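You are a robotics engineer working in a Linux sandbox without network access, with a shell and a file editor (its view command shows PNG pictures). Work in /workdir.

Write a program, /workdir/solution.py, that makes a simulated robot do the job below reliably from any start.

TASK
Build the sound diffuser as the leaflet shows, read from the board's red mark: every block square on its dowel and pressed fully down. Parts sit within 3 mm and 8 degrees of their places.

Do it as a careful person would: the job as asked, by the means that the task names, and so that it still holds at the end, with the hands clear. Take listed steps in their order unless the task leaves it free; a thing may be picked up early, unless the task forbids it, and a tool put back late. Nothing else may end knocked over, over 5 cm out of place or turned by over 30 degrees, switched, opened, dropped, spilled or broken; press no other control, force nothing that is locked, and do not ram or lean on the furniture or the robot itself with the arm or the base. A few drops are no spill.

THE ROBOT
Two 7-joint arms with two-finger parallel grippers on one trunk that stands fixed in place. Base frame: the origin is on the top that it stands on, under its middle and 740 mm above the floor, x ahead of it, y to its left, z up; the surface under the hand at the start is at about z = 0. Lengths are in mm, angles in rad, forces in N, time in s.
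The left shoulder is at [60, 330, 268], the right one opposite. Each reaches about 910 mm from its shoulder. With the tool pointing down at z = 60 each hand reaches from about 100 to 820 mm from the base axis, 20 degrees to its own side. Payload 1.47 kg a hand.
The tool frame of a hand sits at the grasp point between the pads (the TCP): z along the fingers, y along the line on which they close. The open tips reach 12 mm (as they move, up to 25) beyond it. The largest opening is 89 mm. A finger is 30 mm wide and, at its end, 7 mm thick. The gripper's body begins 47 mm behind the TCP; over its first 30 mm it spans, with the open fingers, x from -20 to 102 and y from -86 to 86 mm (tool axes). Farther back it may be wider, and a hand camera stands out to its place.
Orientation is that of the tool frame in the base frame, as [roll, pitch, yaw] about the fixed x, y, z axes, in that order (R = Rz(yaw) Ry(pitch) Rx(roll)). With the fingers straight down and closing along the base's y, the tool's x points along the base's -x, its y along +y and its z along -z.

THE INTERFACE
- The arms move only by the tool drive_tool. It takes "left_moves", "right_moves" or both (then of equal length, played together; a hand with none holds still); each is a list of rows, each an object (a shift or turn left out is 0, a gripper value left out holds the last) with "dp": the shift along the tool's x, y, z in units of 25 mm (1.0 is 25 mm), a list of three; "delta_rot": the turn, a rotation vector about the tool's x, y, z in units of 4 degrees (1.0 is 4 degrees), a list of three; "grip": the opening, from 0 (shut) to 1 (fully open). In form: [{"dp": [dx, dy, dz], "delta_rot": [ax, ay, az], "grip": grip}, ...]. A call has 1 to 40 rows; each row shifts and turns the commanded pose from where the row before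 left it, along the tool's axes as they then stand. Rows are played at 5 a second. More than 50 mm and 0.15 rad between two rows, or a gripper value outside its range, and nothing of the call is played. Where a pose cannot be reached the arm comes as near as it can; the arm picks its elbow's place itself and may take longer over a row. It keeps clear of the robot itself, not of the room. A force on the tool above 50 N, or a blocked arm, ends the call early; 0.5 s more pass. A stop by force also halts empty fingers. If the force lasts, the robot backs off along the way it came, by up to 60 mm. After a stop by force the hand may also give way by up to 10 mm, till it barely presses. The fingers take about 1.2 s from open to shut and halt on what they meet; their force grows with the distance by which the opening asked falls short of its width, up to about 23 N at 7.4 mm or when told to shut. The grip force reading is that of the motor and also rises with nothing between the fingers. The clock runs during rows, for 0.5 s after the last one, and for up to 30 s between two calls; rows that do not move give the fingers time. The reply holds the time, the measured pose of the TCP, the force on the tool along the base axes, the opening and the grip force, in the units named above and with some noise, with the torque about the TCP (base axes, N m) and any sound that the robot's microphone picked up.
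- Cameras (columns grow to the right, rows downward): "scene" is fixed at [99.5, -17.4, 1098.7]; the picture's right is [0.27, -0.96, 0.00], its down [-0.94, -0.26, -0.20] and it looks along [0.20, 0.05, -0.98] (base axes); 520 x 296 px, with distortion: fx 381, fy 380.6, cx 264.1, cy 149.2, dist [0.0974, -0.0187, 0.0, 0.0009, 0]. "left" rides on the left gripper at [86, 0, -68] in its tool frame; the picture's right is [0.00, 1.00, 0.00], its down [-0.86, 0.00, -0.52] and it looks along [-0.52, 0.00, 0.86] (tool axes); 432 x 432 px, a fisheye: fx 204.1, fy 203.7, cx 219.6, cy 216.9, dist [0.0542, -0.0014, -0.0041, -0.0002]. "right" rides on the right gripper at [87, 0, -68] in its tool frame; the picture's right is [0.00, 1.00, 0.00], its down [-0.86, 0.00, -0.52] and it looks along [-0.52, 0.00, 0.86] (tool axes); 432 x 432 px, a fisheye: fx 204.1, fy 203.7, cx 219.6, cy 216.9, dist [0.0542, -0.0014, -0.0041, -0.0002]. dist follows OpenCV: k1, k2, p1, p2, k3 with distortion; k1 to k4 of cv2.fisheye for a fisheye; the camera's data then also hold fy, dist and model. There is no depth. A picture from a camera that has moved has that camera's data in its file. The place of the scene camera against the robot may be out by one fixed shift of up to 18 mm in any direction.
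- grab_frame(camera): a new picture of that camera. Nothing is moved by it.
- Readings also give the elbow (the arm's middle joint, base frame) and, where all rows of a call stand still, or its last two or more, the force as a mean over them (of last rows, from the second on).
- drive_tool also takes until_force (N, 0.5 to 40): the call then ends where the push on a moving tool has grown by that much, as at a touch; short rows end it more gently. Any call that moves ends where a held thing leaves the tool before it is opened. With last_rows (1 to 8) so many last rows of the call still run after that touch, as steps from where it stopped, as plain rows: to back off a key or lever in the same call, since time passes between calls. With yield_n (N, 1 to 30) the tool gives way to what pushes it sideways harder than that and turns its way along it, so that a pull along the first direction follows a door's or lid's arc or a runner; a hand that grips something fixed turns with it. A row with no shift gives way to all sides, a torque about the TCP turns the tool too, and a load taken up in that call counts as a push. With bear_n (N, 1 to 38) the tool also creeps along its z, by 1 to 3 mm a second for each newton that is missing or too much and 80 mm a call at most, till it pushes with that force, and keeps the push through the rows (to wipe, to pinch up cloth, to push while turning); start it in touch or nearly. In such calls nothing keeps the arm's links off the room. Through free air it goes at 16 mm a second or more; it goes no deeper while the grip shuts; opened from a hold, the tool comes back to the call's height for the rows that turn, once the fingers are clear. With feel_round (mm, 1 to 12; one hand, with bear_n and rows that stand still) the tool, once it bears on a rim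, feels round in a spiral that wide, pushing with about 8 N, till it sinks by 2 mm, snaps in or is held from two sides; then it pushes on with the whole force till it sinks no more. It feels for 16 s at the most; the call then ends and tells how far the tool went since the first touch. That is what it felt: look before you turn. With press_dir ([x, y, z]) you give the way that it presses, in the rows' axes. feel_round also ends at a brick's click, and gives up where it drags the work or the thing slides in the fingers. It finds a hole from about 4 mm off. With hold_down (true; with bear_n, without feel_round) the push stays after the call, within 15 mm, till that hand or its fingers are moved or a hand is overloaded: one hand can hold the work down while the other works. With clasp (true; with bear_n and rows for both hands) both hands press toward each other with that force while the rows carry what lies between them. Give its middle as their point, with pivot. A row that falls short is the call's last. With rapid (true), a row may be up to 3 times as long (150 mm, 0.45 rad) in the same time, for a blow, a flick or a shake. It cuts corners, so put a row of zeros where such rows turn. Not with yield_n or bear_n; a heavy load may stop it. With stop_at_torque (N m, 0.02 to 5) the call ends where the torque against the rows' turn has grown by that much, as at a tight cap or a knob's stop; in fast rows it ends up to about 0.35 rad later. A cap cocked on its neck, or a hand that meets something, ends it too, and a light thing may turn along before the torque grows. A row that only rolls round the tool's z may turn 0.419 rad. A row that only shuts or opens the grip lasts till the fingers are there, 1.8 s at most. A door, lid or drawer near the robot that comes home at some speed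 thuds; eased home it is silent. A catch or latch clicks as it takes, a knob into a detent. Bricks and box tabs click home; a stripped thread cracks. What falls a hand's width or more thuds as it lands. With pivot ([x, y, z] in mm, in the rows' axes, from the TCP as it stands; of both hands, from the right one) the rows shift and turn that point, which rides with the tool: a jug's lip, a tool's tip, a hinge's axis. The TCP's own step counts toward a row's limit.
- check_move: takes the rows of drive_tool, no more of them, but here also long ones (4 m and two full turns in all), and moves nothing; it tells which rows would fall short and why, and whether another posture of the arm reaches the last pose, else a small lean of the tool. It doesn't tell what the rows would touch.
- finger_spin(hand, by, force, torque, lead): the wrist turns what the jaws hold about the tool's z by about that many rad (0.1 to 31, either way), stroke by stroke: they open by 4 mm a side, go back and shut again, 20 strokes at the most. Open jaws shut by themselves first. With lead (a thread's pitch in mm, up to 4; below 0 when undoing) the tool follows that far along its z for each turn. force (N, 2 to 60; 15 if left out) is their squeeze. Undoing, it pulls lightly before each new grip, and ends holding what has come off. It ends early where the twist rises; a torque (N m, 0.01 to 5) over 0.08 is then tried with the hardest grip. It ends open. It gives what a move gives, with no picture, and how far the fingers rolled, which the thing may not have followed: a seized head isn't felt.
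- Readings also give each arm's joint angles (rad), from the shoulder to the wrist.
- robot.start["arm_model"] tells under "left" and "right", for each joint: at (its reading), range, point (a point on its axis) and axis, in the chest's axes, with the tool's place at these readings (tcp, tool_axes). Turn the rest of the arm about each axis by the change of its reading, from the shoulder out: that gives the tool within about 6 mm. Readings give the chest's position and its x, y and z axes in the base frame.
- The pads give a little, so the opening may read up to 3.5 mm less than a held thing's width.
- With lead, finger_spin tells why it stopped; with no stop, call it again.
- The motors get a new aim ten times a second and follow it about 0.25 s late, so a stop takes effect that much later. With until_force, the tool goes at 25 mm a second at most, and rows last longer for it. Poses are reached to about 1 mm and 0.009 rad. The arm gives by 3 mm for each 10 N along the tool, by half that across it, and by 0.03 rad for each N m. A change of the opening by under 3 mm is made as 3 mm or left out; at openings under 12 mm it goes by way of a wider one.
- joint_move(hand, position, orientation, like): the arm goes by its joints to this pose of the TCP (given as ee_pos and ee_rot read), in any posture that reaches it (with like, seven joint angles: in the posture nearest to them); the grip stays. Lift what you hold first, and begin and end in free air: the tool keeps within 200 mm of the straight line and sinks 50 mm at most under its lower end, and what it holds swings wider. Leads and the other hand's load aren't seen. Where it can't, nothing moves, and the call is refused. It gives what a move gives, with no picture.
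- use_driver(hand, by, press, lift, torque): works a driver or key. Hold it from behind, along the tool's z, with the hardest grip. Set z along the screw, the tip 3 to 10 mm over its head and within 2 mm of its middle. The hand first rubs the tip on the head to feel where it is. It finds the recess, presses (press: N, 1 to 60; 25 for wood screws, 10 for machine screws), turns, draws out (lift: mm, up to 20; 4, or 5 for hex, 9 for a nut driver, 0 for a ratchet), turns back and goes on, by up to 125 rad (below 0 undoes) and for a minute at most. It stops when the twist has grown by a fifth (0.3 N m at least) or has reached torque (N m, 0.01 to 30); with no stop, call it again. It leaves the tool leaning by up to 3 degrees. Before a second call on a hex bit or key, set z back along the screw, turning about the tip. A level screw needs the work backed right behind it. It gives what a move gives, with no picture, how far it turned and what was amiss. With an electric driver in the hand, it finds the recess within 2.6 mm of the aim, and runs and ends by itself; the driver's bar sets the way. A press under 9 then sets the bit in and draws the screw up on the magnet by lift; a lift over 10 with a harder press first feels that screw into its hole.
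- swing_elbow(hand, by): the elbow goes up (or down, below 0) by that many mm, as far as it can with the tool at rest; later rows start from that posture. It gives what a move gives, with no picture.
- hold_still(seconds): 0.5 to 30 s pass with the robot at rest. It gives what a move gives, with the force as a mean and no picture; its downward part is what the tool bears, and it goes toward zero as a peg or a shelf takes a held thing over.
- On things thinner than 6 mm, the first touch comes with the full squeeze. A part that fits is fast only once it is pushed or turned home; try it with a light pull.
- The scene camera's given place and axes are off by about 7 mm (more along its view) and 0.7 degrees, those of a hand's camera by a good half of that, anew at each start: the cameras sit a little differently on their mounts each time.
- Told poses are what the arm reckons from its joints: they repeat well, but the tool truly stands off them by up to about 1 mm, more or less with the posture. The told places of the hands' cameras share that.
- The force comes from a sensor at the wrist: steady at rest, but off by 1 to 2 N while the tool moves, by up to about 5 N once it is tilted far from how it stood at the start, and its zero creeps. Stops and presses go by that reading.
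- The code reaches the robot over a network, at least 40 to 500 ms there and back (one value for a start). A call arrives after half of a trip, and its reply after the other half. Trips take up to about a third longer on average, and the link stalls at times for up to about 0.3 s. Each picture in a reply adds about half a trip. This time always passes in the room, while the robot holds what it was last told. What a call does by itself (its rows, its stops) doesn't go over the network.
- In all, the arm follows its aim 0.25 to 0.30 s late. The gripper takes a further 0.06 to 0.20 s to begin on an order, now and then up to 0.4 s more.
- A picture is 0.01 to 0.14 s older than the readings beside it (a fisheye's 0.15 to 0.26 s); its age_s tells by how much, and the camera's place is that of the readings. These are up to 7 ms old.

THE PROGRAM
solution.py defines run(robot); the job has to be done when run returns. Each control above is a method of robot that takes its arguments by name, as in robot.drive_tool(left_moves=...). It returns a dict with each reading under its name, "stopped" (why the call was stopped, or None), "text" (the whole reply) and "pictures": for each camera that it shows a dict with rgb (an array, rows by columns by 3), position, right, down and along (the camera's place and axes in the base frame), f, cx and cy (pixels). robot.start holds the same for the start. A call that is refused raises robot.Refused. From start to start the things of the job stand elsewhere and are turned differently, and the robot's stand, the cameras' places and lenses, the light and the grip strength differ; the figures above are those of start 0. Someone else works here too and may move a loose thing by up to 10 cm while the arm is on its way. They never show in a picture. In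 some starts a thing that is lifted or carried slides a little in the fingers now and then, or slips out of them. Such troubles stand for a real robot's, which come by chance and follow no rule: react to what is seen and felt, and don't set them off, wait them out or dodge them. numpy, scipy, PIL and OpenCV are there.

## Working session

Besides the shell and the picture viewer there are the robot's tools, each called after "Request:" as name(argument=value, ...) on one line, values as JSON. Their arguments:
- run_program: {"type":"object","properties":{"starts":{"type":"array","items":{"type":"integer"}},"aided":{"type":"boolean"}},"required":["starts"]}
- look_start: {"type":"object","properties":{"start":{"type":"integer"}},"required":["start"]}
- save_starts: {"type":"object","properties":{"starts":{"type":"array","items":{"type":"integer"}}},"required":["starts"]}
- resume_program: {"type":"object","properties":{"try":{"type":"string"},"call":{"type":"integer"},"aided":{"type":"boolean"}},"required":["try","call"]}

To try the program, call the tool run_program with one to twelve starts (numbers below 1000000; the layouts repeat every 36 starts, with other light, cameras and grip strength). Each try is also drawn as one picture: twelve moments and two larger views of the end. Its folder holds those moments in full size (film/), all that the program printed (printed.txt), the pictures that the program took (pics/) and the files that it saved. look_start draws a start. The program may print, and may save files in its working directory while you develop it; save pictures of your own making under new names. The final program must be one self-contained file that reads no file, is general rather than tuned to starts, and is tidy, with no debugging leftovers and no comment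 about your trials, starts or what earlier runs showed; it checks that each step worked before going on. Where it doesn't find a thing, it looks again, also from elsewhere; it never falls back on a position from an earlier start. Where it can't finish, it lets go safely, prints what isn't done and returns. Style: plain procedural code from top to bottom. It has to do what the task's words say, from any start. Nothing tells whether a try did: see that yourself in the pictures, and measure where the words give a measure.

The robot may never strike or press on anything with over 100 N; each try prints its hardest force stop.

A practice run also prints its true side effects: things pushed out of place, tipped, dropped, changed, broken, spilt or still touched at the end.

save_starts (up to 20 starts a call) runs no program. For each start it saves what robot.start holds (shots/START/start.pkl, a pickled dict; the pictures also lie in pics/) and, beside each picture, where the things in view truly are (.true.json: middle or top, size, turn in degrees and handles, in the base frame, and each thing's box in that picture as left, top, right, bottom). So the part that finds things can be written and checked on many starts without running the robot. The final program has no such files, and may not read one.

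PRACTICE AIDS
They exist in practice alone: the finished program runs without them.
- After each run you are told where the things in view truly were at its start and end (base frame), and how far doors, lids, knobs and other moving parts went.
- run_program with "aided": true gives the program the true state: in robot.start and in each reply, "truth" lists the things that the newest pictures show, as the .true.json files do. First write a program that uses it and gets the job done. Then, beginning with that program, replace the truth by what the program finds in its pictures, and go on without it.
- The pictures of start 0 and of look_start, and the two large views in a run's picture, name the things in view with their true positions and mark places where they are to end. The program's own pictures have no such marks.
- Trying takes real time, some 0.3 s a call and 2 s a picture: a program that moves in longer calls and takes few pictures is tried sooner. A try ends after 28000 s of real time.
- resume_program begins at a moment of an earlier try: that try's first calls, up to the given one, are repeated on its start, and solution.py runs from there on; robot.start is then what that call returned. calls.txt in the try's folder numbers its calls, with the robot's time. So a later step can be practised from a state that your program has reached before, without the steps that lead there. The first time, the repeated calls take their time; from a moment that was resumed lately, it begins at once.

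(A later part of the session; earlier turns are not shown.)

View /workdir/v/a.png

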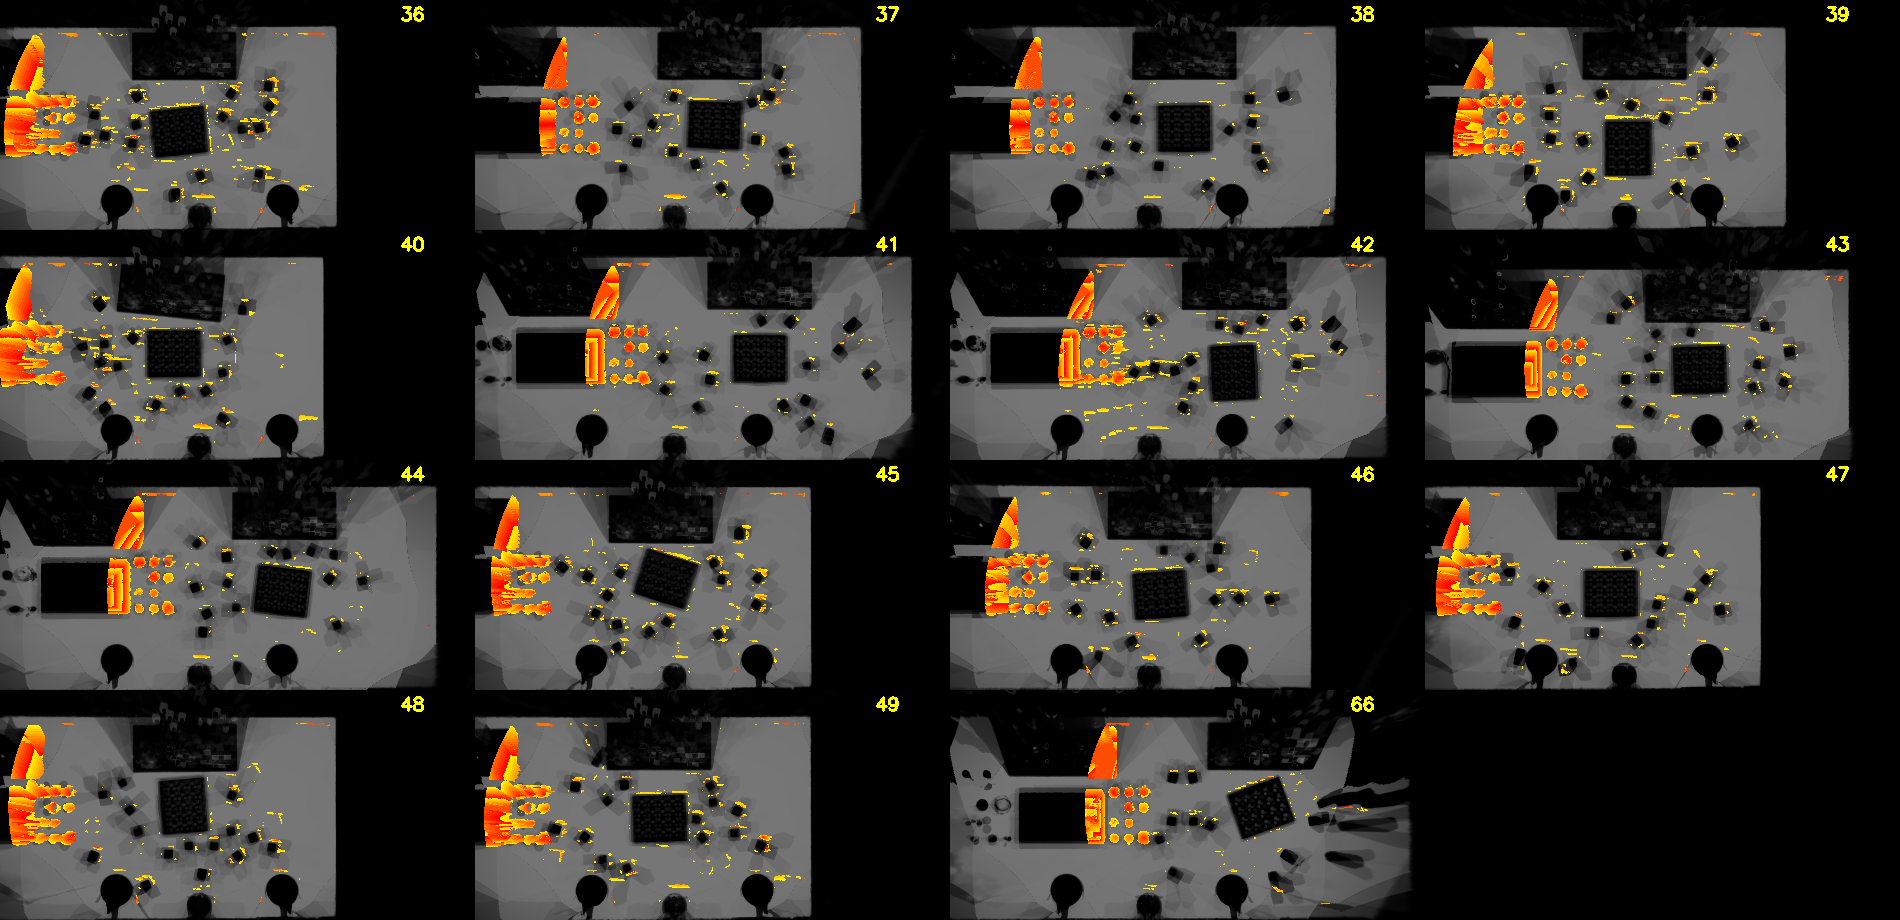

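```bash
cd /workdir && ls -la src dev && cat src/p1_geom.py src/p2_arm.py
```

```text
dev:
total 29072
drwxr-xr-x 2 agent agent     4096 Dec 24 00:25 .
drwxr-xr-x 9 agent agent     4096 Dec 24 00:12 ..
-rw-r--r-- 1 agent agent      709 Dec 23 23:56 ba0.py
-rw-r--r-- 1 agent agent  6167556 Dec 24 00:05 ba1.pkl
-rw-r--r-- 1 agent agent     3423 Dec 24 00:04 ba1.py
-rw-r--r-- 1 agent agent     1406 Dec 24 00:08 ba2.py
-rw-r--r-- 1 agent agent     2058 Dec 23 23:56 base.py
-rw-r--r-- 1 agent agent     2596 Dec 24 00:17 col1.py
-rw-r--r-- 1 agent agent     3624 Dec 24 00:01 exp_head.py
-rw-r--r-- 1 agent agent     1754 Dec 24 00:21 f1.py
-rw-r--r-- 1 agent agent      336 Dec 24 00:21 f2.py
-rw-r--r-- 1 agent agent     1473 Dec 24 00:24 f3.py
-rw-r--r-- 1 agent agent      604 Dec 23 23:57 kin0.py
-rw-r--r-- 1 agent agent     2117 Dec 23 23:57 kin1.py
-rw-r--r-- 1 agent agent     1749 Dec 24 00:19 ld.py
-rw-r--r-- 1 agent agent      871 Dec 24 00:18 leaf1.py
-rw-r--r-- 1 agent agent     1765 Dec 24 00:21 leaf2.py
-rw-r--r-- 1 agent agent      614 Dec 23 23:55 m.py
-rw-r--r-- 1 agent agent     1631 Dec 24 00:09 meas.py
-rw-r--r-- 1 agent agent      543 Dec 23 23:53 mont.py
-rw-r--r-- 1 agent agent     1766 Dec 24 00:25 pl1.py
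-rw-r--r-- 1 agent agent     1934 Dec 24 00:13 survey_tail.py
-rw-r--r-- 1 agent agent      786 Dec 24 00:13 t2.py
-rw-r--r-- 1 agent agent     1038 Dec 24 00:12 t_ik.py
-rw-r--r-- 1 agent agent 23504143 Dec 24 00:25 worlds.pkl

src:
total 56
drwxr-xr-x 2 agent agent 4096 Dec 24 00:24 .
drwxr-xr-x 9 agent agent 4096 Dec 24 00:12 ..
-rw-r--r-- 1 agent agent 2373 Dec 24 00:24 p1_geom.py
-rw-r--r-- 1 agent agent 4443 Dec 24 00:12 p2_arm.py
-rw-r--r-- 1 agent agent 5121 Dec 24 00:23 p3_cam.py
-rw-r--r-- 1 agent agent 6788 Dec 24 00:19 p4_fit.py
-rw-r--r-- 1 agent agent 6732 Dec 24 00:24 p5_find.py
-rw-r--r-- 1 agent agent 9996 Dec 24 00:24 p6_plan.py
"""Builds the sound diffuser: reads the leaflet, then sets each block on its dowel, the shortest first.

Lengths are in mm, angles in rad. A pose is a 4 x 4 matrix. A thing is a dict with the pose of its
middle and its half sizes. All that is known about the robot and the table is kept in the dict `job`.
"""
import itertools

import cv2
import numpy as np
from numpy.linalg import inv, norm
from scipy import ndimage
from scipy.spatial import KDTree
from scipy.spatial.distance import cdist
from scipy.spatial.transform import Rotation

HANDS = ("left", "right")
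OTHER = {"left": "right", "right": "left"}


# ---------------------------------------------------------------- geometry

def shift(x=0.0, y=0.0, z=0.0):
    pose = np.eye(4)
    pose[:3, 3] = x, y, z
    return pose


def turn(axis, angle):
    """The turn about "x", "y" or "z"; an array of angles gives an array of poses."""
    i, j = {"x": (1, 2), "y": (2, 0), "z": (0, 1)}[axis]
    pose = np.tile(np.eye(4), np.shape(angle) + (1, 1))
    pose[..., i, i] = pose[..., j, j] = np.cos(angle)
    pose[..., j, i] = np.sin(angle)
    pose[..., i, j] = -pose[..., j, i]
    return pose


def twist(step):
    """The pose for a shift and a rotation vector."""
    pose = shift(*step[:3])
    pose[:3, :3] = cv2.Rodrigues(np.asarray(step[3:], float))[0]
    return pose


def put(pose, points):
    return np.asarray(points, float) @ pose[..., :3, :3].swapaxes(-1, -2) + pose[..., None, :3, 3]


def rotvec(pose):
    return Rotation.from_matrix(pose[:3, :3]).as_rotvec()


def yaw_of(pose):
    return np.arctan2(pose[1, 0], pose[0, 0])


def wrap(angle, period=2 * np.pi):
    return (angle + period / 2) % period - period / 2


def lattice(*axes):
    return np.stack(np.meshgrid(*axes, indexing="ij"), -1).reshape(-1, len(axes)).astype(float)


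def box(pose, *half):
    return {"pose": pose, "half": np.array(half, float)}


def box_distances(boxes, points):
    """Signed distances, boxes by points."""
    local = put(inv(np.array([b["pose"] for b in boxes])), points)
    out = np.abs(local) - np.array([b["half"] for b in boxes])[:, None]
    return norm(np.maximum(out, 0), axis=2) + np.minimum(out.max(2), 0)


def pointing_down(x, y, z, yaw):
    """A tool pose with the fingers down and the camera on the side that yaw points to."""
    return shift(x, y, z) @ turn("z", yaw) @ turn("x", np.pi)


# ---------------------------------------------------------------- the arms
# The figures are the right arm's, stretched upward from its shoulder; the left is its mirror image.

MIRROR = {"right": np.eye(4), "left": np.diag([1.0, -1, 1, 1])}
SHOULDER = shift(60, -330, 268)
JOINT_AXES = "zyzyzyz"
JOINT_POINTS = np.array([[0, 0, 0], [0, 0, 0], [0, 0, 293], [52.5, 0, 293],
                         [-25, 0, 635.5], [-25, 0, 635.5], [-101, 0, 732.5]])
TOOL_AT_ZERO = shift(-101, 0, 882.3) @ turn("z", np.pi)
JOINT_LOW = np.array([-2.8, -1.85, -2.8, 0.65, -2.85, -1.5, -2.7])
JOINT_HIGH = np.array([2.8, 1.9, 2.8, 3.08, 2.85, 2.9, 2.7])
LINK_TUBES = [  # link, radius, centre line
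    (0, 46, [(0, 0, -260), (0, 0, -100)]),
    (1, 48, [(0, 0, -100), (0, 0, 0), (0, 75, 0)]),
    (2, 48, [(0, 75, 0), (0, 75, 105), (0, 0, 105), (0, 0, 200)]),
    (3, 45, [(0, 0, 200), (52, 0, 293), (52, -75, 293)]),
    (4, 42, [(52, -75, 293), (-25, -70, 365), (-25, 0, 365), (-25, 0, 480)]),
    (5, 40, [(-25, 0, 480), (-25, 0, 520), (-25, -55, 590), (-25, -55, 635)]),
    (6, 42, [(-25, 30, 635), (-25, 0, 635), (-101, 0, 640), (-101, 0, 720)])]


def link_poses(q):
    """How each link of the right arm has moved from its place at zero, the base first."""
    poses = [SHOULDER]
    for axis, point, angle in zip(JOINT_AXES, JOINT_POINTS, q):
        poses.append(poses[-1] @ shift(*point) @ turn(axis, angle) @ shift(*-point))
    return poses


def tool_pose(hand, q):
    return MIRROR[hand] @ link_poses(q)[7] @ TOOL_AT_ZERO @ MIRROR[hand]


def postures(hand, pose):
    """All joint angles that give the tool this pose, in steps of the last joint."""
    goal = inv(SHOULDER) @ MIRROR[hand] @ pose @ MIRROR[hand]
    q7 = np.arctan2(goal[1, 3], goal[0, 3]) - yaw_of(goal) + np.radians(np.arange(720) // 2)
    side = np.resize([1, -1], len(q7))
    hand_link = goal @ turn("z", np.pi - q7) @ shift(*JOINT_POINTS[5] - TOOL_AT_ZERO[:3, 3])
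    wx, wy, wz = np.einsum("nij,ni->jn", hand_link[:, :3, :3], hand_link[:, :3, 3])
    upper, fore = np.diff(JOINT_POINTS[[1, 3, 5]] @ [1j, 0, 1])
    with np.errstate(invalid="ignore"):
        reach = wx ** 2 + wy ** 2 + wz ** 2 - abs(upper) ** 2 - abs(fore) ** 2
        q4 = np.angle(upper / fore) + np.arccos(reach / (2 * abs(upper * fore)))
        along = (upper * np.exp(-1j * q4) + fore).real
        q6 = side * np.arccos(along / np.hypot(wx, wz)) - np.arctan2(wx, wz)
    q5 = np.arctan2(wy, -wx * np.cos(q6) - wz * np.sin(q6))
    r = hand_link @ turn("y", -q6) @ turn("z", -q5) @ turn("y", -q4)
    q = np.stack([np.arctan2(r[:, 1, 2], r[:, 0, 2]), np.arccos(np.clip(r[:, 2, 2], -1, 1)),
                  np.arctan2(r[:, 2, 1], -r[:, 2, 0]), q4, q5, q6, q7], 1)
    q = wrap(np.vstack([q, q * [1, -1, 1, 1, 1, 1, 1] + [np.pi, 0, np.pi, 0, 0, 0, 0]]))
    return q[((q > JOINT_LOW) & (q < JOINT_HIGH)).all(1)]


def balls(points, radius):
    return np.column_stack([points, np.full(len(points), radius)])


def tube(line, radius):
    return balls(np.vstack([np.linspace(a, b, int(norm(np.subtract(b, a)) / (0.7 * radius)) + 2)
                            for a, b in zip(line, line[1:])]), radius)


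def moved(pose, shape):
    return np.column_stack([put(pose, shape[:, :3]), shape[:, 3]])


LINK_SHAPES = [tube(line, radius) for _, radius, line in LINK_TUBES]


def arm_shapes(hand, q):
    """Each link of the arm as balls (x, y, z, radius)."""
    return [moved(MIRROR[hand] @ pose, shape) for pose, shape in zip(link_poses(q), LINK_SHAPES)]


def tip_reach(opening):
    """How far the finger tips reach beyond the TCP."""
    return np.sqrt(55 ** 2 - (opening / 2 - 9) ** 2) - 29.9


def gripper_shape(opening):
    """The gripper as balls in the tool frame."""
    pad, tip = opening / 2, tip_reach(opening)
    x, outer, up = lattice(np.linspace(-15, 15, 7), [0, 1], np.linspace(0.5, 58, 9)).T
    finger = balls(np.column_stack([x, pad + 0.5 + outer * (6 + 0.47 * up), tip - up]), 0.5)
    knuckle = tube([(0, pad + 22, tip - 56), (0, pad + 38, tip - 78), (0, 45, -85)], 11)
    side = np.vstack([finger, knuckle])
    return np.vstack([side, side * [1, -1, 1, 1],
                      balls(lattice([-5, 10], np.linspace(-40, 40, 7), [-62, -80]), 16),
                      balls(lattice([-8, 8], [-27, 0, 27], [-102, -130, -160]), 30),
                      tube([(-40, 0, -92), (-40, 0, -105)], 20),
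                      tube([(37, 0, -120), (88, 0, -86), (88, 0, -76)], 20)])
```

```bash
cd /workdir && cat src/p3_cam.py src/p4_fit.py
```

```text
# ---------------------------------------------------------------- pictures

MOUNT = shift(86, 0, -68) @ turn("z", np.pi / 2) @ turn("x", np.radians(-31.16))


def told_pose(reading, hand):
    pose = shift(*reading[hand + "_ee_pos"])
    pose[:3, :3] = Rotation.from_euler("xyz", reading[hand + "_ee_rot"]).as_matrix()
    return pose


def camera_pose(view):
    return view["tool"] @ view["camera"]["mount"]


def through_lens(view, points):
    """The pixels of points that are given in the camera's frame."""
    lens, (k1, k2, k3, k4) = view["lens"], view["lens"]["dist"]
    off_axis = np.hypot(points[..., 0], points[..., 1]) + 1e-9
    angle = np.arctan2(off_axis, points[..., 2])
    a2 = angle * angle
    scale = view["camera"]["zoom"] * angle * (1 + a2 * (k1 + a2 * (k2 + a2 * (k3 + a2 * k4)))) / off_axis
    return points[..., :2] * scale[..., None] * [lens["f"], lens["fy"]] + [lens["cx"], lens["cy"]]


def project(view, points):
    return through_lens(view, put(inv(camera_pose(view)), points))


def sample(image, pixels):
    """Interpolates the image at an array of pixels; outside of the image the value is 0."""
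    flat = pixels.reshape(-1, 2).astype(np.float32)
    values = cv2.remap(image, np.resize(flat, (len(flat) // 256 + 1, 256, 2)), None, cv2.INTER_LINEAR)
    return values.reshape((-1,) + image.shape[2:])[:len(flat)].reshape(pixels.shape[:-1] + image.shape[2:])


def ramp(value, low, high):
    return np.clip((value - low) / (high - low), 0, 1).astype(np.float32)


def colour_maps(rgb):
    """How well each pixel suits each colour, from 0 to 1, judged against the table's wood."""
    red, green, blue = cv2.split(np.log(cv2.GaussianBlur(rgb, (0, 0), 1.0) + 4))
    table = (red - blue > 0.35) & (green > np.median(green) - 0.3)
    warm, yellow, light = (c - np.median(c[table]) if table.any() else c
                           for c in (red - green, green - blue, (red + green + blue) / 3))
    hue = warm - 0.7 * yellow
    wood = ramp(np.abs(hue + 0.02), 0.13, 0.08) * ramp(yellow, -0.27, -0.18)
    neutral = ramp(np.abs(warm + 0.25), 0.16, 0.1) * ramp(yellow, -0.18, -0.27)
    standing_out = light - cv2.blur(light * wood, (91, 91)) / (cv2.blur(wood, (91, 91)) + 1e-3)
    return {"wood": wood, "grey": neutral, "teal": ramp(warm, -0.4, -0.55) * ramp(yellow, -0.65, -0.5),
            "brown": ramp(hue, 0.04, 0.09) * ramp(warm, -0.18, -0.1) * ramp(warm, 0.45, 0.3),
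            "beige": wood * (0.3 + 0.7 * ramp(standing_out, 0.1, 0.28)),
            "red": ramp(hue, 0.25, 0.35)}


def edge_directions(rgb):
    """The direction of the edge at each pixel as a vector of its doubled angle, short where it is faint."""
    dx, dy = (cv2.Sobel(rgb, -1, *order) / 8 for order in ((1, 0), (0, 1)))
    xx, yy, xy = (dx * dx).sum(2), (dy * dy).sum(2), (dx * dy).sum(2)
    faint = 0.05 * (rgb.mean(2) + 90)
    return cv2.GaussianBlur(np.dstack([yy - xx, -2 * xy]) / (xx + yy + faint ** 2)[..., None], (0, 0), 0.8)


def make_view(camera, picture, tool, body):
    """A picture with all that is worked out from it. `body` is the robot as balls."""
    rgb = picture["rgb"].astype(np.float32)
    view = {"camera": camera, "lens": picture, "tool": tool, "rgb": cv2.GaussianBlur(rgb, (0, 0), 0.7)}
    view.update(colour_maps(rgb), directions=edge_directions(view["rgb"]))
    view["open"] = cv2.circle(np.zeros(rgb.shape[:2], np.float32), (int(picture["cx"]), int(picture["cy"])),
                              int(1.13 * picture["f"]), 1, -1)
    body = moved(inv(camera_pose(view)), body)
    distance = norm(body[:, :3], axis=1)
    ahead = (distance > 2 * body[:, 3]) & (body[:, 2] > 0)
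    sizes = picture["f"] * (1.1 * body[:, 3] + 5) / distance
    for pixel, size in zip(through_lens(view, body[ahead, :3]), sizes[ahead]):
        cv2.circle(view["open"], (int(pixel[0]), int(pixel[1])), int(size), 0, -1)
    return view


def hidden(boxes, eye, points):
    """Which of the points the boxes hide from the eye."""
    if not boxes:
        return np.zeros(len(points), bool)
    into = inv(np.array([b["pose"] for b in boxes]))
    half = np.array([b["half"] for b in boxes])[:, None] + 0.4
    start = put(into, eye[None])
    way = put(into, points) - start + 1e-9
    enter, leave = ((sign * np.sign(way) * half - start) / way for sign in (-1, 1))
    return (np.maximum(enter.max(2), 0) < np.minimum(leave.min(2), 0.99)).any(0)


def nearest_views(views, point, count):
    """The views that see the point best."""
    seeing = [v for v in views if sample(v["open"], project(v, point[None]))[0] > 0.5]
    return sorted(seeing, key=lambda v: norm(camera_pose(v)[:3, 3] - point))[:count]


def votes(views, colour, points):
    """The share of the views that see this colour at each point; nearer views count for more."""
    total = weights = 0
    for view in views:
        values = sample(np.dstack([view[colour], view["open"]]), project(view, points))
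        weight = values[..., 1] * (400 / norm(points - camera_pose(view)[:3, 3], axis=-1)) ** 4
        total, weights = total + weight * values[..., 0], weights + weight
    return total / (weights + 0.05)


# ---------------------------------------------------------------- fitting things to pictures
# A thing's "edges" are rows of a point, the edge's direction and the normals of the faces that meet there.

ON_TABLE = np.array([15, 15, 1e-4, 1e-6, 1e-6, 0.3])  # how far a pose may be off: x, y, z and turns
ANYHOW = np.array([8, 8, 8, 0.2, 0.2, 0.2])
CAMERA_SLACK = np.array([4, 4, 4, 0.01, 0.01, 0.01, 0.01])  # the same for a mount, and for the focal length


def line_edges(start, end, normals, step):
    count = max(2, round(norm(np.subtract(end, start)) / step))
    direction = np.subtract(end, start) / norm(np.subtract(end, start))
    return [[point, direction, *normals] for point in np.linspace(start, end, count + 2)[1:-1]]


def box_edges(half, step):
    edges = []
    for axis, sign_a, sign_b in itertools.product(range(3), (-1, 1), (-1, 1)):
        along, a, b = np.roll(np.eye(3), axis, 0) * [[1], [sign_a], [sign_b]]
        edges += line_edges((a + b - along) * half, (a + b + along) * half, (a, b), step)
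    return edges


def printed_edges(middle, half, step):
    """The outline of a rectangle on a thing's upper face."""
    corners = middle + np.array([[1, 1, 0], [-1, 1, 0], [-1, -1, 0], [1, -1, 0]]) * [*half, 0]
    return [edge for a, b in zip(corners, np.roll(corners, 1, 0))
            for edge in line_edges(a, b, ((0, 0, 1), (0, 0, 1)), step)]


def edges_in_view(view, edges, pose):
    """For one pose or many: the edge points' pixels, their directions there, and whether they face the camera."""
    seen_as = inv(camera_pose(view)) @ pose
    pixels = through_lens(view, put(seen_as, edges[:, 0]))
    along = through_lens(view, put(seen_as, edges[:, 0] + edges[:, 1])) - pixels
    eye = inv(seen_as)[..., :3, 3]
    facing = [eye @ edges[:, i].T > (edges[:, 0] * edges[:, i]).sum(1) for i in (2, 3)]
    return pixels, along / (norm(along, axis=-1, keepdims=True) + 1e-9), facing[0] | facing[1]


def measure_edges(view, thing, others, reach):
    """Looks across each visible edge for the picture's edge, up to `reach` pixels away.

    Returns the points, the normals in the picture, the offsets along them and the edges' contrast.
    """
    pixels, along, visible = edges_in_view(view, thing["edges"], thing["pose"])
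    points = put(thing["pose"], thing["edges"][:, 0])
    visible &= sample(view["open"], pixels) > 0.9
    visible &= ((pixels > reach + 2) & (pixels < len(view["open"]) - reach - 3)).all(1)
    visible[visible] = ~hidden([b for b in others if b is not thing], camera_pose(view)[:3, 3], points[visible])
    normals = along[visible, ::-1] * [1, -1]
    steps = np.arange(-reach - 1.5, reach + 1.6, 0.25)
    profile = sample(view["rgb"], pixels[visible, None] + normals[:, None] * steps[:, None])
    slope, steps = norm(profile[:, 4:] - profile[:, :-4], axis=2), steps[2:-2]
    peak = (slope * np.exp(-0.5 * (steps / reach) ** 2)).argmax(1)
    near = slope * (np.abs(steps - steps[peak, None]) <= 1.5)
    top = np.maximum(near - 0.7 * near.max(1, keepdims=True), 1e-6)
    return points[visible], normals, top @ steps / top.sum(1), near.max(1)


def support(thing, views, others):
    """The share of the thing's visible edge points that the pictures bear out, and how many are visible."""
    hits = [np.zeros(0, bool)]
    for view in views:
        _, _, offsets, contrast = measure_edges(view, thing, others, 3)
        hits.append((np.abs(offsets) < 1) & (contrast > 4))
    hits = np.concatenate(hits)
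    return hits.sum() / max(len(hits), 1), len(hits)


def fit(things, views, others, slack, reaches=(5, 3, 2, 1.5, 1.5), cameras=()):
    """Moves the things, and the mounts of the given cameras, till their edges lie on the pictures' edges."""
    spread = np.concatenate([slack] * len(things) + [CAMERA_SLACK] * len(cameras))
    first = {id(camera): 6 * len(things) + 7 * k for k, camera in enumerate(cameras)}
    gone = np.zeros(len(spread))
    for reach in reaches:
        matrix, pull = np.diag(spread ** -2.0), -gone / spread ** 2
        for (k, thing), view in itertools.product(enumerate(things), views):
            points, normals, offsets, contrast = measure_edges(view, thing, others, reach)
            pixels, eye = project(view, points), camera_pose(view)
            slope = np.column_stack([((project(view, points + d) - pixels) * normals).sum(1) for d in np.eye(3)])
            rows = [slope, np.cross(points - thing["pose"][:3, 3], slope)]
            columns = list(range(6 * k, 6 * k + 6))
            if id(view["camera"]) in first:
                zoom = ((pixels - [view["lens"]["cx"], view["lens"]["cy"]]) * normals).sum(1)
                rows += [-slope @ eye[:3, :3], -np.cross(points - eye[:3, 3], slope) @ eye[:3, :3], zoom]
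                columns += range(first[id(view["camera"])], first[id(view["camera"])] + 7)
            rows = np.column_stack(rows)
            weights = ramp(contrast, 3, 12) / (1 + (3 * offsets / reach) ** 2) ** 2
            matrix[np.ix_(columns, columns)] += rows.T @ (rows * weights[:, None])
            pull[columns] += rows.T @ (offsets * weights)
        step = np.linalg.solve(matrix, pull)
        gone += step
        for thing, change in zip(things, step[:6 * len(things)].reshape(-1, 6)):
            middle = thing["pose"][:3, 3]
            thing["pose"] = shift(*middle) @ twist(change) @ shift(*-middle) @ thing["pose"]
        for camera, change in zip(cameras, step[6 * len(things):].reshape(-1, 7)):
            camera.update(mount=camera["mount"] @ twist(change[:6]), zoom=camera["zoom"] * (1 + change[6]))


def likeness(thing, poses, views):
    """How well the thing's edges and colour would suit the pictures at each of many poses, from 0 to 1."""
    inside = lattice(*[(-0.6, 0, 0.6)] * 3) * thing["half"]
    sums = np.zeros((4, len(poses)))
    for view in views:
        pixels, along, facing = edges_in_view(view, thing["edges"][::2], poses)
        found = sample(view["directions"], pixels)
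        agreement = found[..., 0] * (2 * along[..., 0] ** 2 - 1) + found[..., 1] * 2 * along.prod(-1)
        weights = facing * sample(view["open"], pixels)
        pixels = project(view, put(poses, inside))
        shown = sample(view["open"], pixels)
        colour = sample(view[thing["colour"]], pixels)
        sums += [(agreement * weights).sum(1), weights.sum(1), (colour * shown).sum(1), shown.sum(1)]
    return np.maximum(sums[0] / (sums[1] + 5), 0) * sums[2] / (sums[3] + 1)


def take_likeliest(thing, poses, views):
    scores = likeness(thing, poses, views)
    thing["pose"] = poses[scores.argmax()]
    return scores.max()


def poses_on_table(xs, ys, z, yaws):
    x, y, yaw = lattice(xs, ys, yaws).T
    poses = turn("z", yaw)
    poses[:, 0, 3], poses[:, 1, 3], poses[:, 2, 3] = x, y, z
    return poses
```

```bash
cd /workdir && cat src/p5_find.py src/p6_plan.py
```

```text
# ---------------------------------------------------------------- finding the things

HEIGHTS = {"beige": 30, "teal": 55, "brown": 80, "grey": 105}  # in the order of the leaflet's steps
WIDTH = 37
PLATE = np.array([110, 95, 10.5])  # the board's half sizes; its red mark lies along the side of -y
MARK = np.array([0, -85.7, PLATE[2]])
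DOWELS = lattice(np.arange(-2, 3) * 38, np.arange(-1.5, 2) * 38 + 5, [PLATE[2]])
DOWEL_LENGTH, DOWEL_RADIUS = 11, 3.8
SHEET = np.array([210, 150, 0])  # the leaflet's half sizes
PLAN, PLAN_SCALE = np.array([126, -86.2, 0]), np.array([0.543, 0.543, 0])  # its drawing "from above"
CELL = 4
TABLE = np.stack(np.meshgrid(np.arange(-60, 860, CELL), np.arange(-1100, 800, CELL), [0.0],
                             indexing="ij"), -1)[:, :, 0]


def new_block(colour):
    block = box(np.eye(4), WIDTH / 2, WIDTH / 2, HEIGHTS[colour] / 2)
    return dict(block, colour=colour, edges=np.array(box_edges(block["half"], 4.5)), dowel=None)


def new_board():
    edges = box_edges(PLATE, 8) + printed_edges(MARK, (35.3, 6), 5)
    for dowel, rim in itertools.product(DOWELS, turn("z", np.arange(8) * np.pi / 4)):
        outward, along = rim[:3, 0], rim[:3, 1]
        edges.append([dowel + [0, 0, DOWEL_LENGTH] + DOWEL_RADIUS * outward, along, -outward, -outward])
    return dict(box(shift(z=PLATE[2]), *PLATE), colour="grey", edges=np.array(edges), mark=MARK, scale=1)


def new_leaflet():
    edges = printed_edges(np.zeros(3), SHEET[:2], 20) + printed_edges(PLAN, (PLAN_SCALE * PLATE)[:2], 5)
    return dict(box(shift(z=135) @ turn("x", np.pi / 3), *SHEET), colour="grey", edges=np.array(edges),
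                mark=PLAN + PLAN_SCALE * MARK, scale=PLAN_SCALE[0])


def spots(views, colour, height, size, count):
    """The likeliest places of patches of this colour and size at this height over the table."""
    share = votes(views, colour, TABLE + [0, 0, height])
    blob = ndimage.gaussian_filter(share, size / 4 / CELL) - 0.8 * ndimage.gaussian_filter(share, 25 / CELL)
    peaks = (blob == ndimage.maximum_filter(blob, 30 // CELL)) & (blob > 0.15) & (share > 0.4)
    return TABLE[peaks][np.argsort(-blob[peaks])[:count]] + [0, 0, height]


def find_by_mark(views, model, others):
    """The board or the leaflet, told by its red mark and its edges, or None."""
    found = []
    mark = put(model["pose"], [model["mark"]])[0]
    for spot in spots(views, "red", mark[2], 16, 8):
        thing, near = dict(model), nearest_views(views, spot, 3)
        steps = np.arange(-24, 25, 4) * model["scale"]
        poses = poses_on_table(spot[0] + steps, spot[1] + steps, spot[2], np.arange(0, 6.28, 0.07))
        redness = votes(near, "red", put(poses, lattice(np.arange(-30, 31, 10), [0], [0]) * model["scale"]))
        take_likeliest(thing, poses[np.argsort(-redness.mean(1))[:400]] @ shift(*-mark) @ model["pose"], near)
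        fit([thing], near, others, ON_TABLE, (8, 8, 5, 5, 3, 2))
        found.append((likeness(thing, thing["pose"][None], near)[0], thing))
    score, thing = max(found, key=lambda entry: entry[0], default=(0, None))
    return thing if score > 0.2 else None


def read_pattern(views, leaflet, others):
    """The colour that the leaflet shows for each dowel, or None if it can't be read without doubt."""
    names = list(HEIGHTS)
    cells = PLAN + PLAN_SCALE * (DOWELS[:, None] + lattice((-7, 0, 7), (-7, 0, 7), [0]))
    points = put(leaflet["pose"], cells.reshape(-1, 3))
    shares = np.zeros((len(DOWELS), len(names)))
    for view in nearest_views(views, points.mean(0), 4):
        pixels = project(view, points)
        shown = sample(view["open"], pixels) * ~hidden(others, camera_pose(view)[:3, 3], points)
        for k, name in enumerate(names):
            colour = sample(view["wood" if name == "beige" else name], pixels)
            shares[:, k] += (shown * colour).reshape(len(DOWELS), -1).mean(1)
    pattern = [names[k] for k in shares.argmax(1)]
    clear = (shares.max(1) > 0.6 * shares.sum(1) + 0.1).all()
    return pattern if clear and all(pattern.count(name) == 5 for name in names) else None


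def unexplained(view, things, margin):
    """The view with the things' outlines, widened by `margin` mm, taken out of its open part."""
    rest = view["open"].copy()
    for thing in things:
        corners = lattice(*[(-1, -0.5, 0, 0.5, 1)] * 3) * (thing["half"] + margin)
        pixels = project(view, put(thing["pose"], corners))
        cv2.fillConvexPoly(rest, cv2.convexHull(pixels.round().astype(np.int32)), 0)
    return dict(view, open=rest)


def table_ends(views):
    """The x and the y at which the table's wood ends at the back wall and at the right wall."""
    wood = votes(views, "wood", TABLE) > 0.5
    return TABLE[wood.sum(1) > 120 / CELL, 0, 0].max(), TABLE[0, wood.sum(0) > 250 / CELL, 1].min()


def find_clutter(views, known, ground):
    """Points that fill whatever else stands on these points of the table."""
    views = [unexplained(view, known, 5) for view in views]
    for view in views:
        edgy = ramp(norm(view["directions"], axis=2), 0.3, 0.5)
        view["strange"] = cv2.dilate(np.maximum(1 - view["wood"], edgy) * view["open"], np.ones((3, 3)))
    layers = []
    for height in range(4, 280, 8):
        share = votes(views, "strange", ground + [0, 0, height])
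        layers.append(ground[share > 0.7] + [0, 0, height])
        ground = ground[share > (0.3 if height < 30 else 0.7)]
    return np.vstack(layers)


def overlap(a, b):
    """How deep two things reach into each other."""
    return -box_distances([b], put(a["pose"], lattice(*[(-1, -0.5, 0, 0.5, 1)] * 3) * a["half"])).min()


def certainty(block, views, others):
    return likeness(block, block["pose"][None], views)[0] * support(block, views, others)[0]


def find_standing(views, colour, known, count):
    """Up to `count` blocks of this colour that stand on the table and are not among the known things."""
    found = []
    for spot in spots(views, colour, HEIGHTS[colour], WIDTH, 16):
        if box_distances(known, spot[None] * [1, 1, 0.5]).min() < 8:
            continue
        block, near = new_block(colour), nearest_views(views, spot, 4)
        steps = np.arange(-12, 13, 4)
        poses = poses_on_table(spot[0] + steps, spot[1] + steps, spot[2] / 2, np.arange(7) * np.pi / 14)
        if take_likeliest(block, poses, near) > 0.1:
            fit([block], near, known, ON_TABLE, (3, 2, 1.5))
            found.append(dict(block, certainty=certainty(block, near, known)))
    blocks = []
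    for block in sorted(found, key=lambda b: -b["certainty"]):
        if block["certainty"] > 0.05 and all(overlap(block, other) < 3 for other in known + blocks):
            blocks.append(block)
    return blocks[:count]


# ---------------------------------------------------------------- planning

OPENING = 49  # of the fingers, on the way to a block and from it
GRIP_DEPTH = 20  # less than the step between two heights, so the fingers stay over the neighbours
CARRY_HEIGHT = 148  # of the lowest point of the hand or its load
TILTS = np.radians([0, 12, -12, 25, -25, 35, -35, 45, -45, 58, -58, 70, -70])
TRUNK = [box(shift(0, 0, 42), 50, 50, 42), box(shift(-22, 0, 100), 95, 32, 17),
         box(shift(-10, 0, 110) @ turn("y", -0.265) @ shift(z=320), 26, 26, 320),
         box(shift(-140, 0, 900), 110, 130, 180),
         box(shift(60, -330, 8), 64, 64, 8), box(shift(60, 330, 8), 64, 64, 8)]


def room_boxes(back, right):
    """The table and the walls at x = back and y = right."""
    return [box(shift(*middle), 2000, 2000, 2000)
            for middle in ((0, 0, -2000), (back + 2000, 0, 0), (0, right - 2000, 0))]


def things(job):
    """All that is known to stand on the table."""
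    return job["fixtures"] + ([job["board"]] if job["board"] else []) + job["blocks"]


def robot_shape(hand, q, opening):
    return np.vstack(arm_shapes(hand, q) + [moved(tool_pose(hand, q), gripper_shape(opening))])


def load_shape(block, grip):
    """A held block as balls in the tool frame; `grip` is the tool's pose in the block's frame."""
    points = lattice((-1, 1), (-1, 1), np.linspace(-1, 1, 5)) * (block["half"] - 7)
    return moved(inv(grip), balls(points, 9))


def surroundings(job, hand, other_q, without=()):
    """What this hand has to keep clear of while the other arm has the joint angles other_q."""
    boxes = [thing for thing in things(job) if all(thing is not w for w in without)]
    if job["board"]:
        boxes += [box(job["board"]["pose"] @ shift(*d), DOWEL_RADIUS, DOWEL_RADIUS, DOWEL_LENGTH - 2) for d in DOWELS]
    other = robot_shape(OTHER[hand], other_q, OPENING)
    other = other[(other[:, 3] > 25) | (np.arange(len(other)) % 5 == 0)] + [0, 0, 0, 12]
    return {"boxes": job["room"] + boxes, "clutter": job["clutter"], "other arm": other}


def ball_gap(a, b):
    return (cdist(a[:, :3], b[:, :3]) - a[:, 3:] - b[:, 3]).min()


def gap(world, shape):
    """The least distance of a shape from its surroundings, up to 30 mm. Thick parts get a wider berth."""
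    points, radii = shape[:, :3], 1.2 * shape[:, 3]
    middle = points.mean(0)
    rough = box_distances(world["boxes"], middle[None])[:, 0] - (norm(points - middle, axis=1) + radii).max()
    near = [b for b, distance in zip(world["boxes"], rough) if distance < 30]
    gaps = [30, ball_gap(shape, world["other arm"]),
            (world["clutter"].query(points, distance_upper_bound=90)[0] - radii).min()]
    return min(gaps + ([(box_distances(near, points) - radii).min()] if near else []))


def arm_gap(world, hand, q, shape):
    """The least distance of the arm's links from their surroundings, and of the hand from its own arm."""
    links = arm_shapes(hand, q)
    far_end = np.vstack(links[5:] + [moved(tool_pose(hand, q), shape)])
    return min(gap(world, np.vstack(links[1:])), ball_gap(far_end, np.vstack(links[:3])) - 8,
               ball_gap(far_end[-len(shape):], np.vstack(links[3:5])) - 8)


def awkwardness(q):
    """Zero for an arm with its elbow and wrist in one upright plane and its joints well within their ranges."""
    near_limits = np.maximum(np.abs(q[..., [0, 6]]) - [1.5, 2.1], 0).sum(-1)
    return np.abs(q[..., 2]) + np.abs(q[..., 4]) + near_limits


def unlike_postures(hand, pose, count):
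    """A few clearly different postures for this pose, the least awkward first."""
    choice = postures(hand, pose)
    for _ in range(count):
        if len(choice):
            q = choice[awkwardness(choice).argmin()]
            choice = choice[np.abs(choice - q).max(1) > 0.35]
            yield q


def clear_posture(world, hand, pose, shape):
    if gap(world, moved(pose, shape)) > 10:
        return next((q for q in unlike_postures(hand, pose, 10) if arm_gap(world, hand, q, shape) > 8), None)


def plan_descent(world, hand, pose, load):
    """How the open hand can come straight down to this pose: the cost and the postures above it, or None."""
    shape = gripper_shape(OPENING)
    loaded = np.vstack([shape, load])
    rises = [max(40, CARRY_HEIGHT - (put(pose, s[:, :3])[:, 2] - s[:, 3]).min()) for s in (shape, loaded)]
    room = 30
    for rise in (0, 20, 45, 80, *rises):
        room = min(room, gap(world, moved(shift(z=rise) @ pose, shape)))
        if room < 2:
            return None
    levels = [postures(hand, shift(z=rise) @ pose) for rise in (rises[0] / 2, *rises)]
    if not all(len(level) for level in levels):
        return None
    for q in unlike_postures(hand, pose, 14):
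        path = [q]
        for level in levels:
            path.append(level[(norm(level - path[-1], axis=1) + 0.4 * awkwardness(level)).argmin()])
        if np.abs(np.diff(path, axis=0)).max() < 0.7 and all(arm_gap(world, hand, p, loaded) > 3 for p in path):
            cost = awkwardness(np.array(path)).max() + max(0, 12 - room) ** 2 / 25
            return {"cost": cost, "empty": path[2], "loaded": path[3]}


def grips(block):
    """The tool's poses in the block's frame for taking it by its top, each with its cost."""
    for tilt, quarter in itertools.product(TILTS, range(4)):
        depth = GRIP_DEPTH - 10 * np.cos(tilt) - 15 * abs(np.sin(tilt))
        pose = pointing_down(0, 0, block["half"][2] - depth, quarter * np.pi / 2) @ turn("y", tilt)
        yield 7 * abs(tilt), pose @ shift(z=10 - tip_reach(WIDTH))


def plan_setting_down(world, hand, block, grip, goals):
    """The best way to bring a gripped block to one of the goals, which are pairs of a dowel and a pose."""
    options = []
    for dowel, pose in goals:
        descent = plan_descent(world, hand, pose @ grip, load_shape(block, grip))
        if descent:
            options.append(dict(descent, dowel=dowel, goal=pose))
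        if len(options) >= 4:
            break
    return options


def plan_move(job, block, goals, limit=np.inf, without=()):
    """The cheapest way, under the limit, to take the block and bring it to one of the goals, or None."""
    best = None
    worlds = {hand: surroundings(job, hand, job["rest"][OTHER[hand]], [block, *without]) for hand in HANDS}
    for (number, (cost, grip)), hand in itertools.product(enumerate(grips(block)), HANDS):
        cost += 0.3 * (hand != job["busy"]) + 6 * block.get("failed", []).count((hand, number))
        pick = cost < limit and plan_descent(worlds[hand], hand, block["pose"] @ grip, load_shape(block, grip))
        if not pick or cost + pick["cost"] >= limit:
            continue
        for place in plan_setting_down(worlds[hand], hand, block, grip, goals):
            total = cost + pick["cost"] + awkwardness(place["loaded"])
            total += 0.15 * np.abs(place["loaded"] - pick["loaded"]).max()
            if total < limit:
                limit, best = total, {"cost": total, "hand": hand, "block": block, "grip": grip,
                                      "name": (hand, number), "pick": pick, "place": place}
    return best


def seat(job, block, dowel):
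    return job["board"]["pose"] @ shift(*DOWELS[dowel]) @ shift(z=block["half"][2])


def free_dowels(job, colour):
    taken = [block["dowel"] for block in job["blocks"]]
    return [k for k, wanted in enumerate(job["pattern"]) if wanted == colour and k not in taken]


def dowel_goals(job, block):
    return [(dowel, seat(job, block, dowel) @ turn("z", quarter * np.pi / 2))
            for dowel in free_dowels(job, block["colour"]) for quarter in range(4)]


def rest_posture(job, hand):
    """A posture that is out of the other arm's way."""
    world = surroundings(job, hand, joints(job, OTHER[hand]))
    for angle in (-0.8, -0.4, 0):
        pose = shift(60, -330) @ turn("z", angle) @ pointing_down(300, 0, 380, 0)
        q = clear_posture(world, hand, MIRROR[hand] @ pose @ MIRROR[hand], gripper_shape(OPENING))
        if q is not None:
            return q
    return joints(job, hand)


def joints(job, hand):
    return np.array(job["reading"][hand + "_joint angles"])


def sweep_is_clear(world, hand, start, end, shape):
    count = int(np.abs((end - start) * [3, 3, 2, 2, 1, 1, 0.7]).max() / 0.15) + 3
    return all(gap(world, moved(tool_pose(hand, q), shape)) > 5 and arm_gap(world, hand, q, shape) > 0
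               for q in np.linspace(start, end, count)[1:-1])


def legs(hand, start, end):
    """Splits a joint move till the tool keeps near to the straight line in each part."""
    way = np.array([tool_pose(hand, q)[:3, 3] for q in np.linspace(start, end, 9)])
    strays = norm(way - np.linspace(way[0], way[-1], 9), axis=1).max()
    if strays < 140 and way[:, 2].min() > way[[0, -1], 2].min() - 30:
        return [end]
    return legs(hand, start, (start + end) / 2) + legs(hand, (start + end) / 2, end)


def plan_route(world, hand, start, end, shape):
    """Postures that lead from start to end through free air, or None."""
    if sweep_is_clear(world, hand, start, end, shape):
        return legs(hand, start, end)
    chance = np.random.default_rng(0)
    from_start, to_end = [], []
    for k in range(150):
        via = start + chance.uniform(0, 1, 7) * (end - start) + chance.normal(0, 0.1 + k / 300, 7)
        via = np.clip(via - [0, 0.25, 0, 0.1, 0, 0, 0], JOINT_LOW, JOINT_HIGH)
        pose = tool_pose(hand, via)
        if pose[0, 3] < 0 or gap(world, moved(pose, shape)) < 15 or arm_gap(world, hand, via, shape) < 10:
            continue
        if sweep_is_clear(world, hand, start, via, shape):
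            from_start.append(via)
        if sweep_is_clear(world, hand, end, via, shape):
            to_end.append(via)
        for a, b in itertools.product(from_start[::-1], to_end[::-1]):
            if (a is via or b is via) and sweep_is_clear(world, hand, a, b, shape):
                return legs(hand, start, a) + ([] if a is b else legs(hand, a, b)) + legs(hand, b, end)
```

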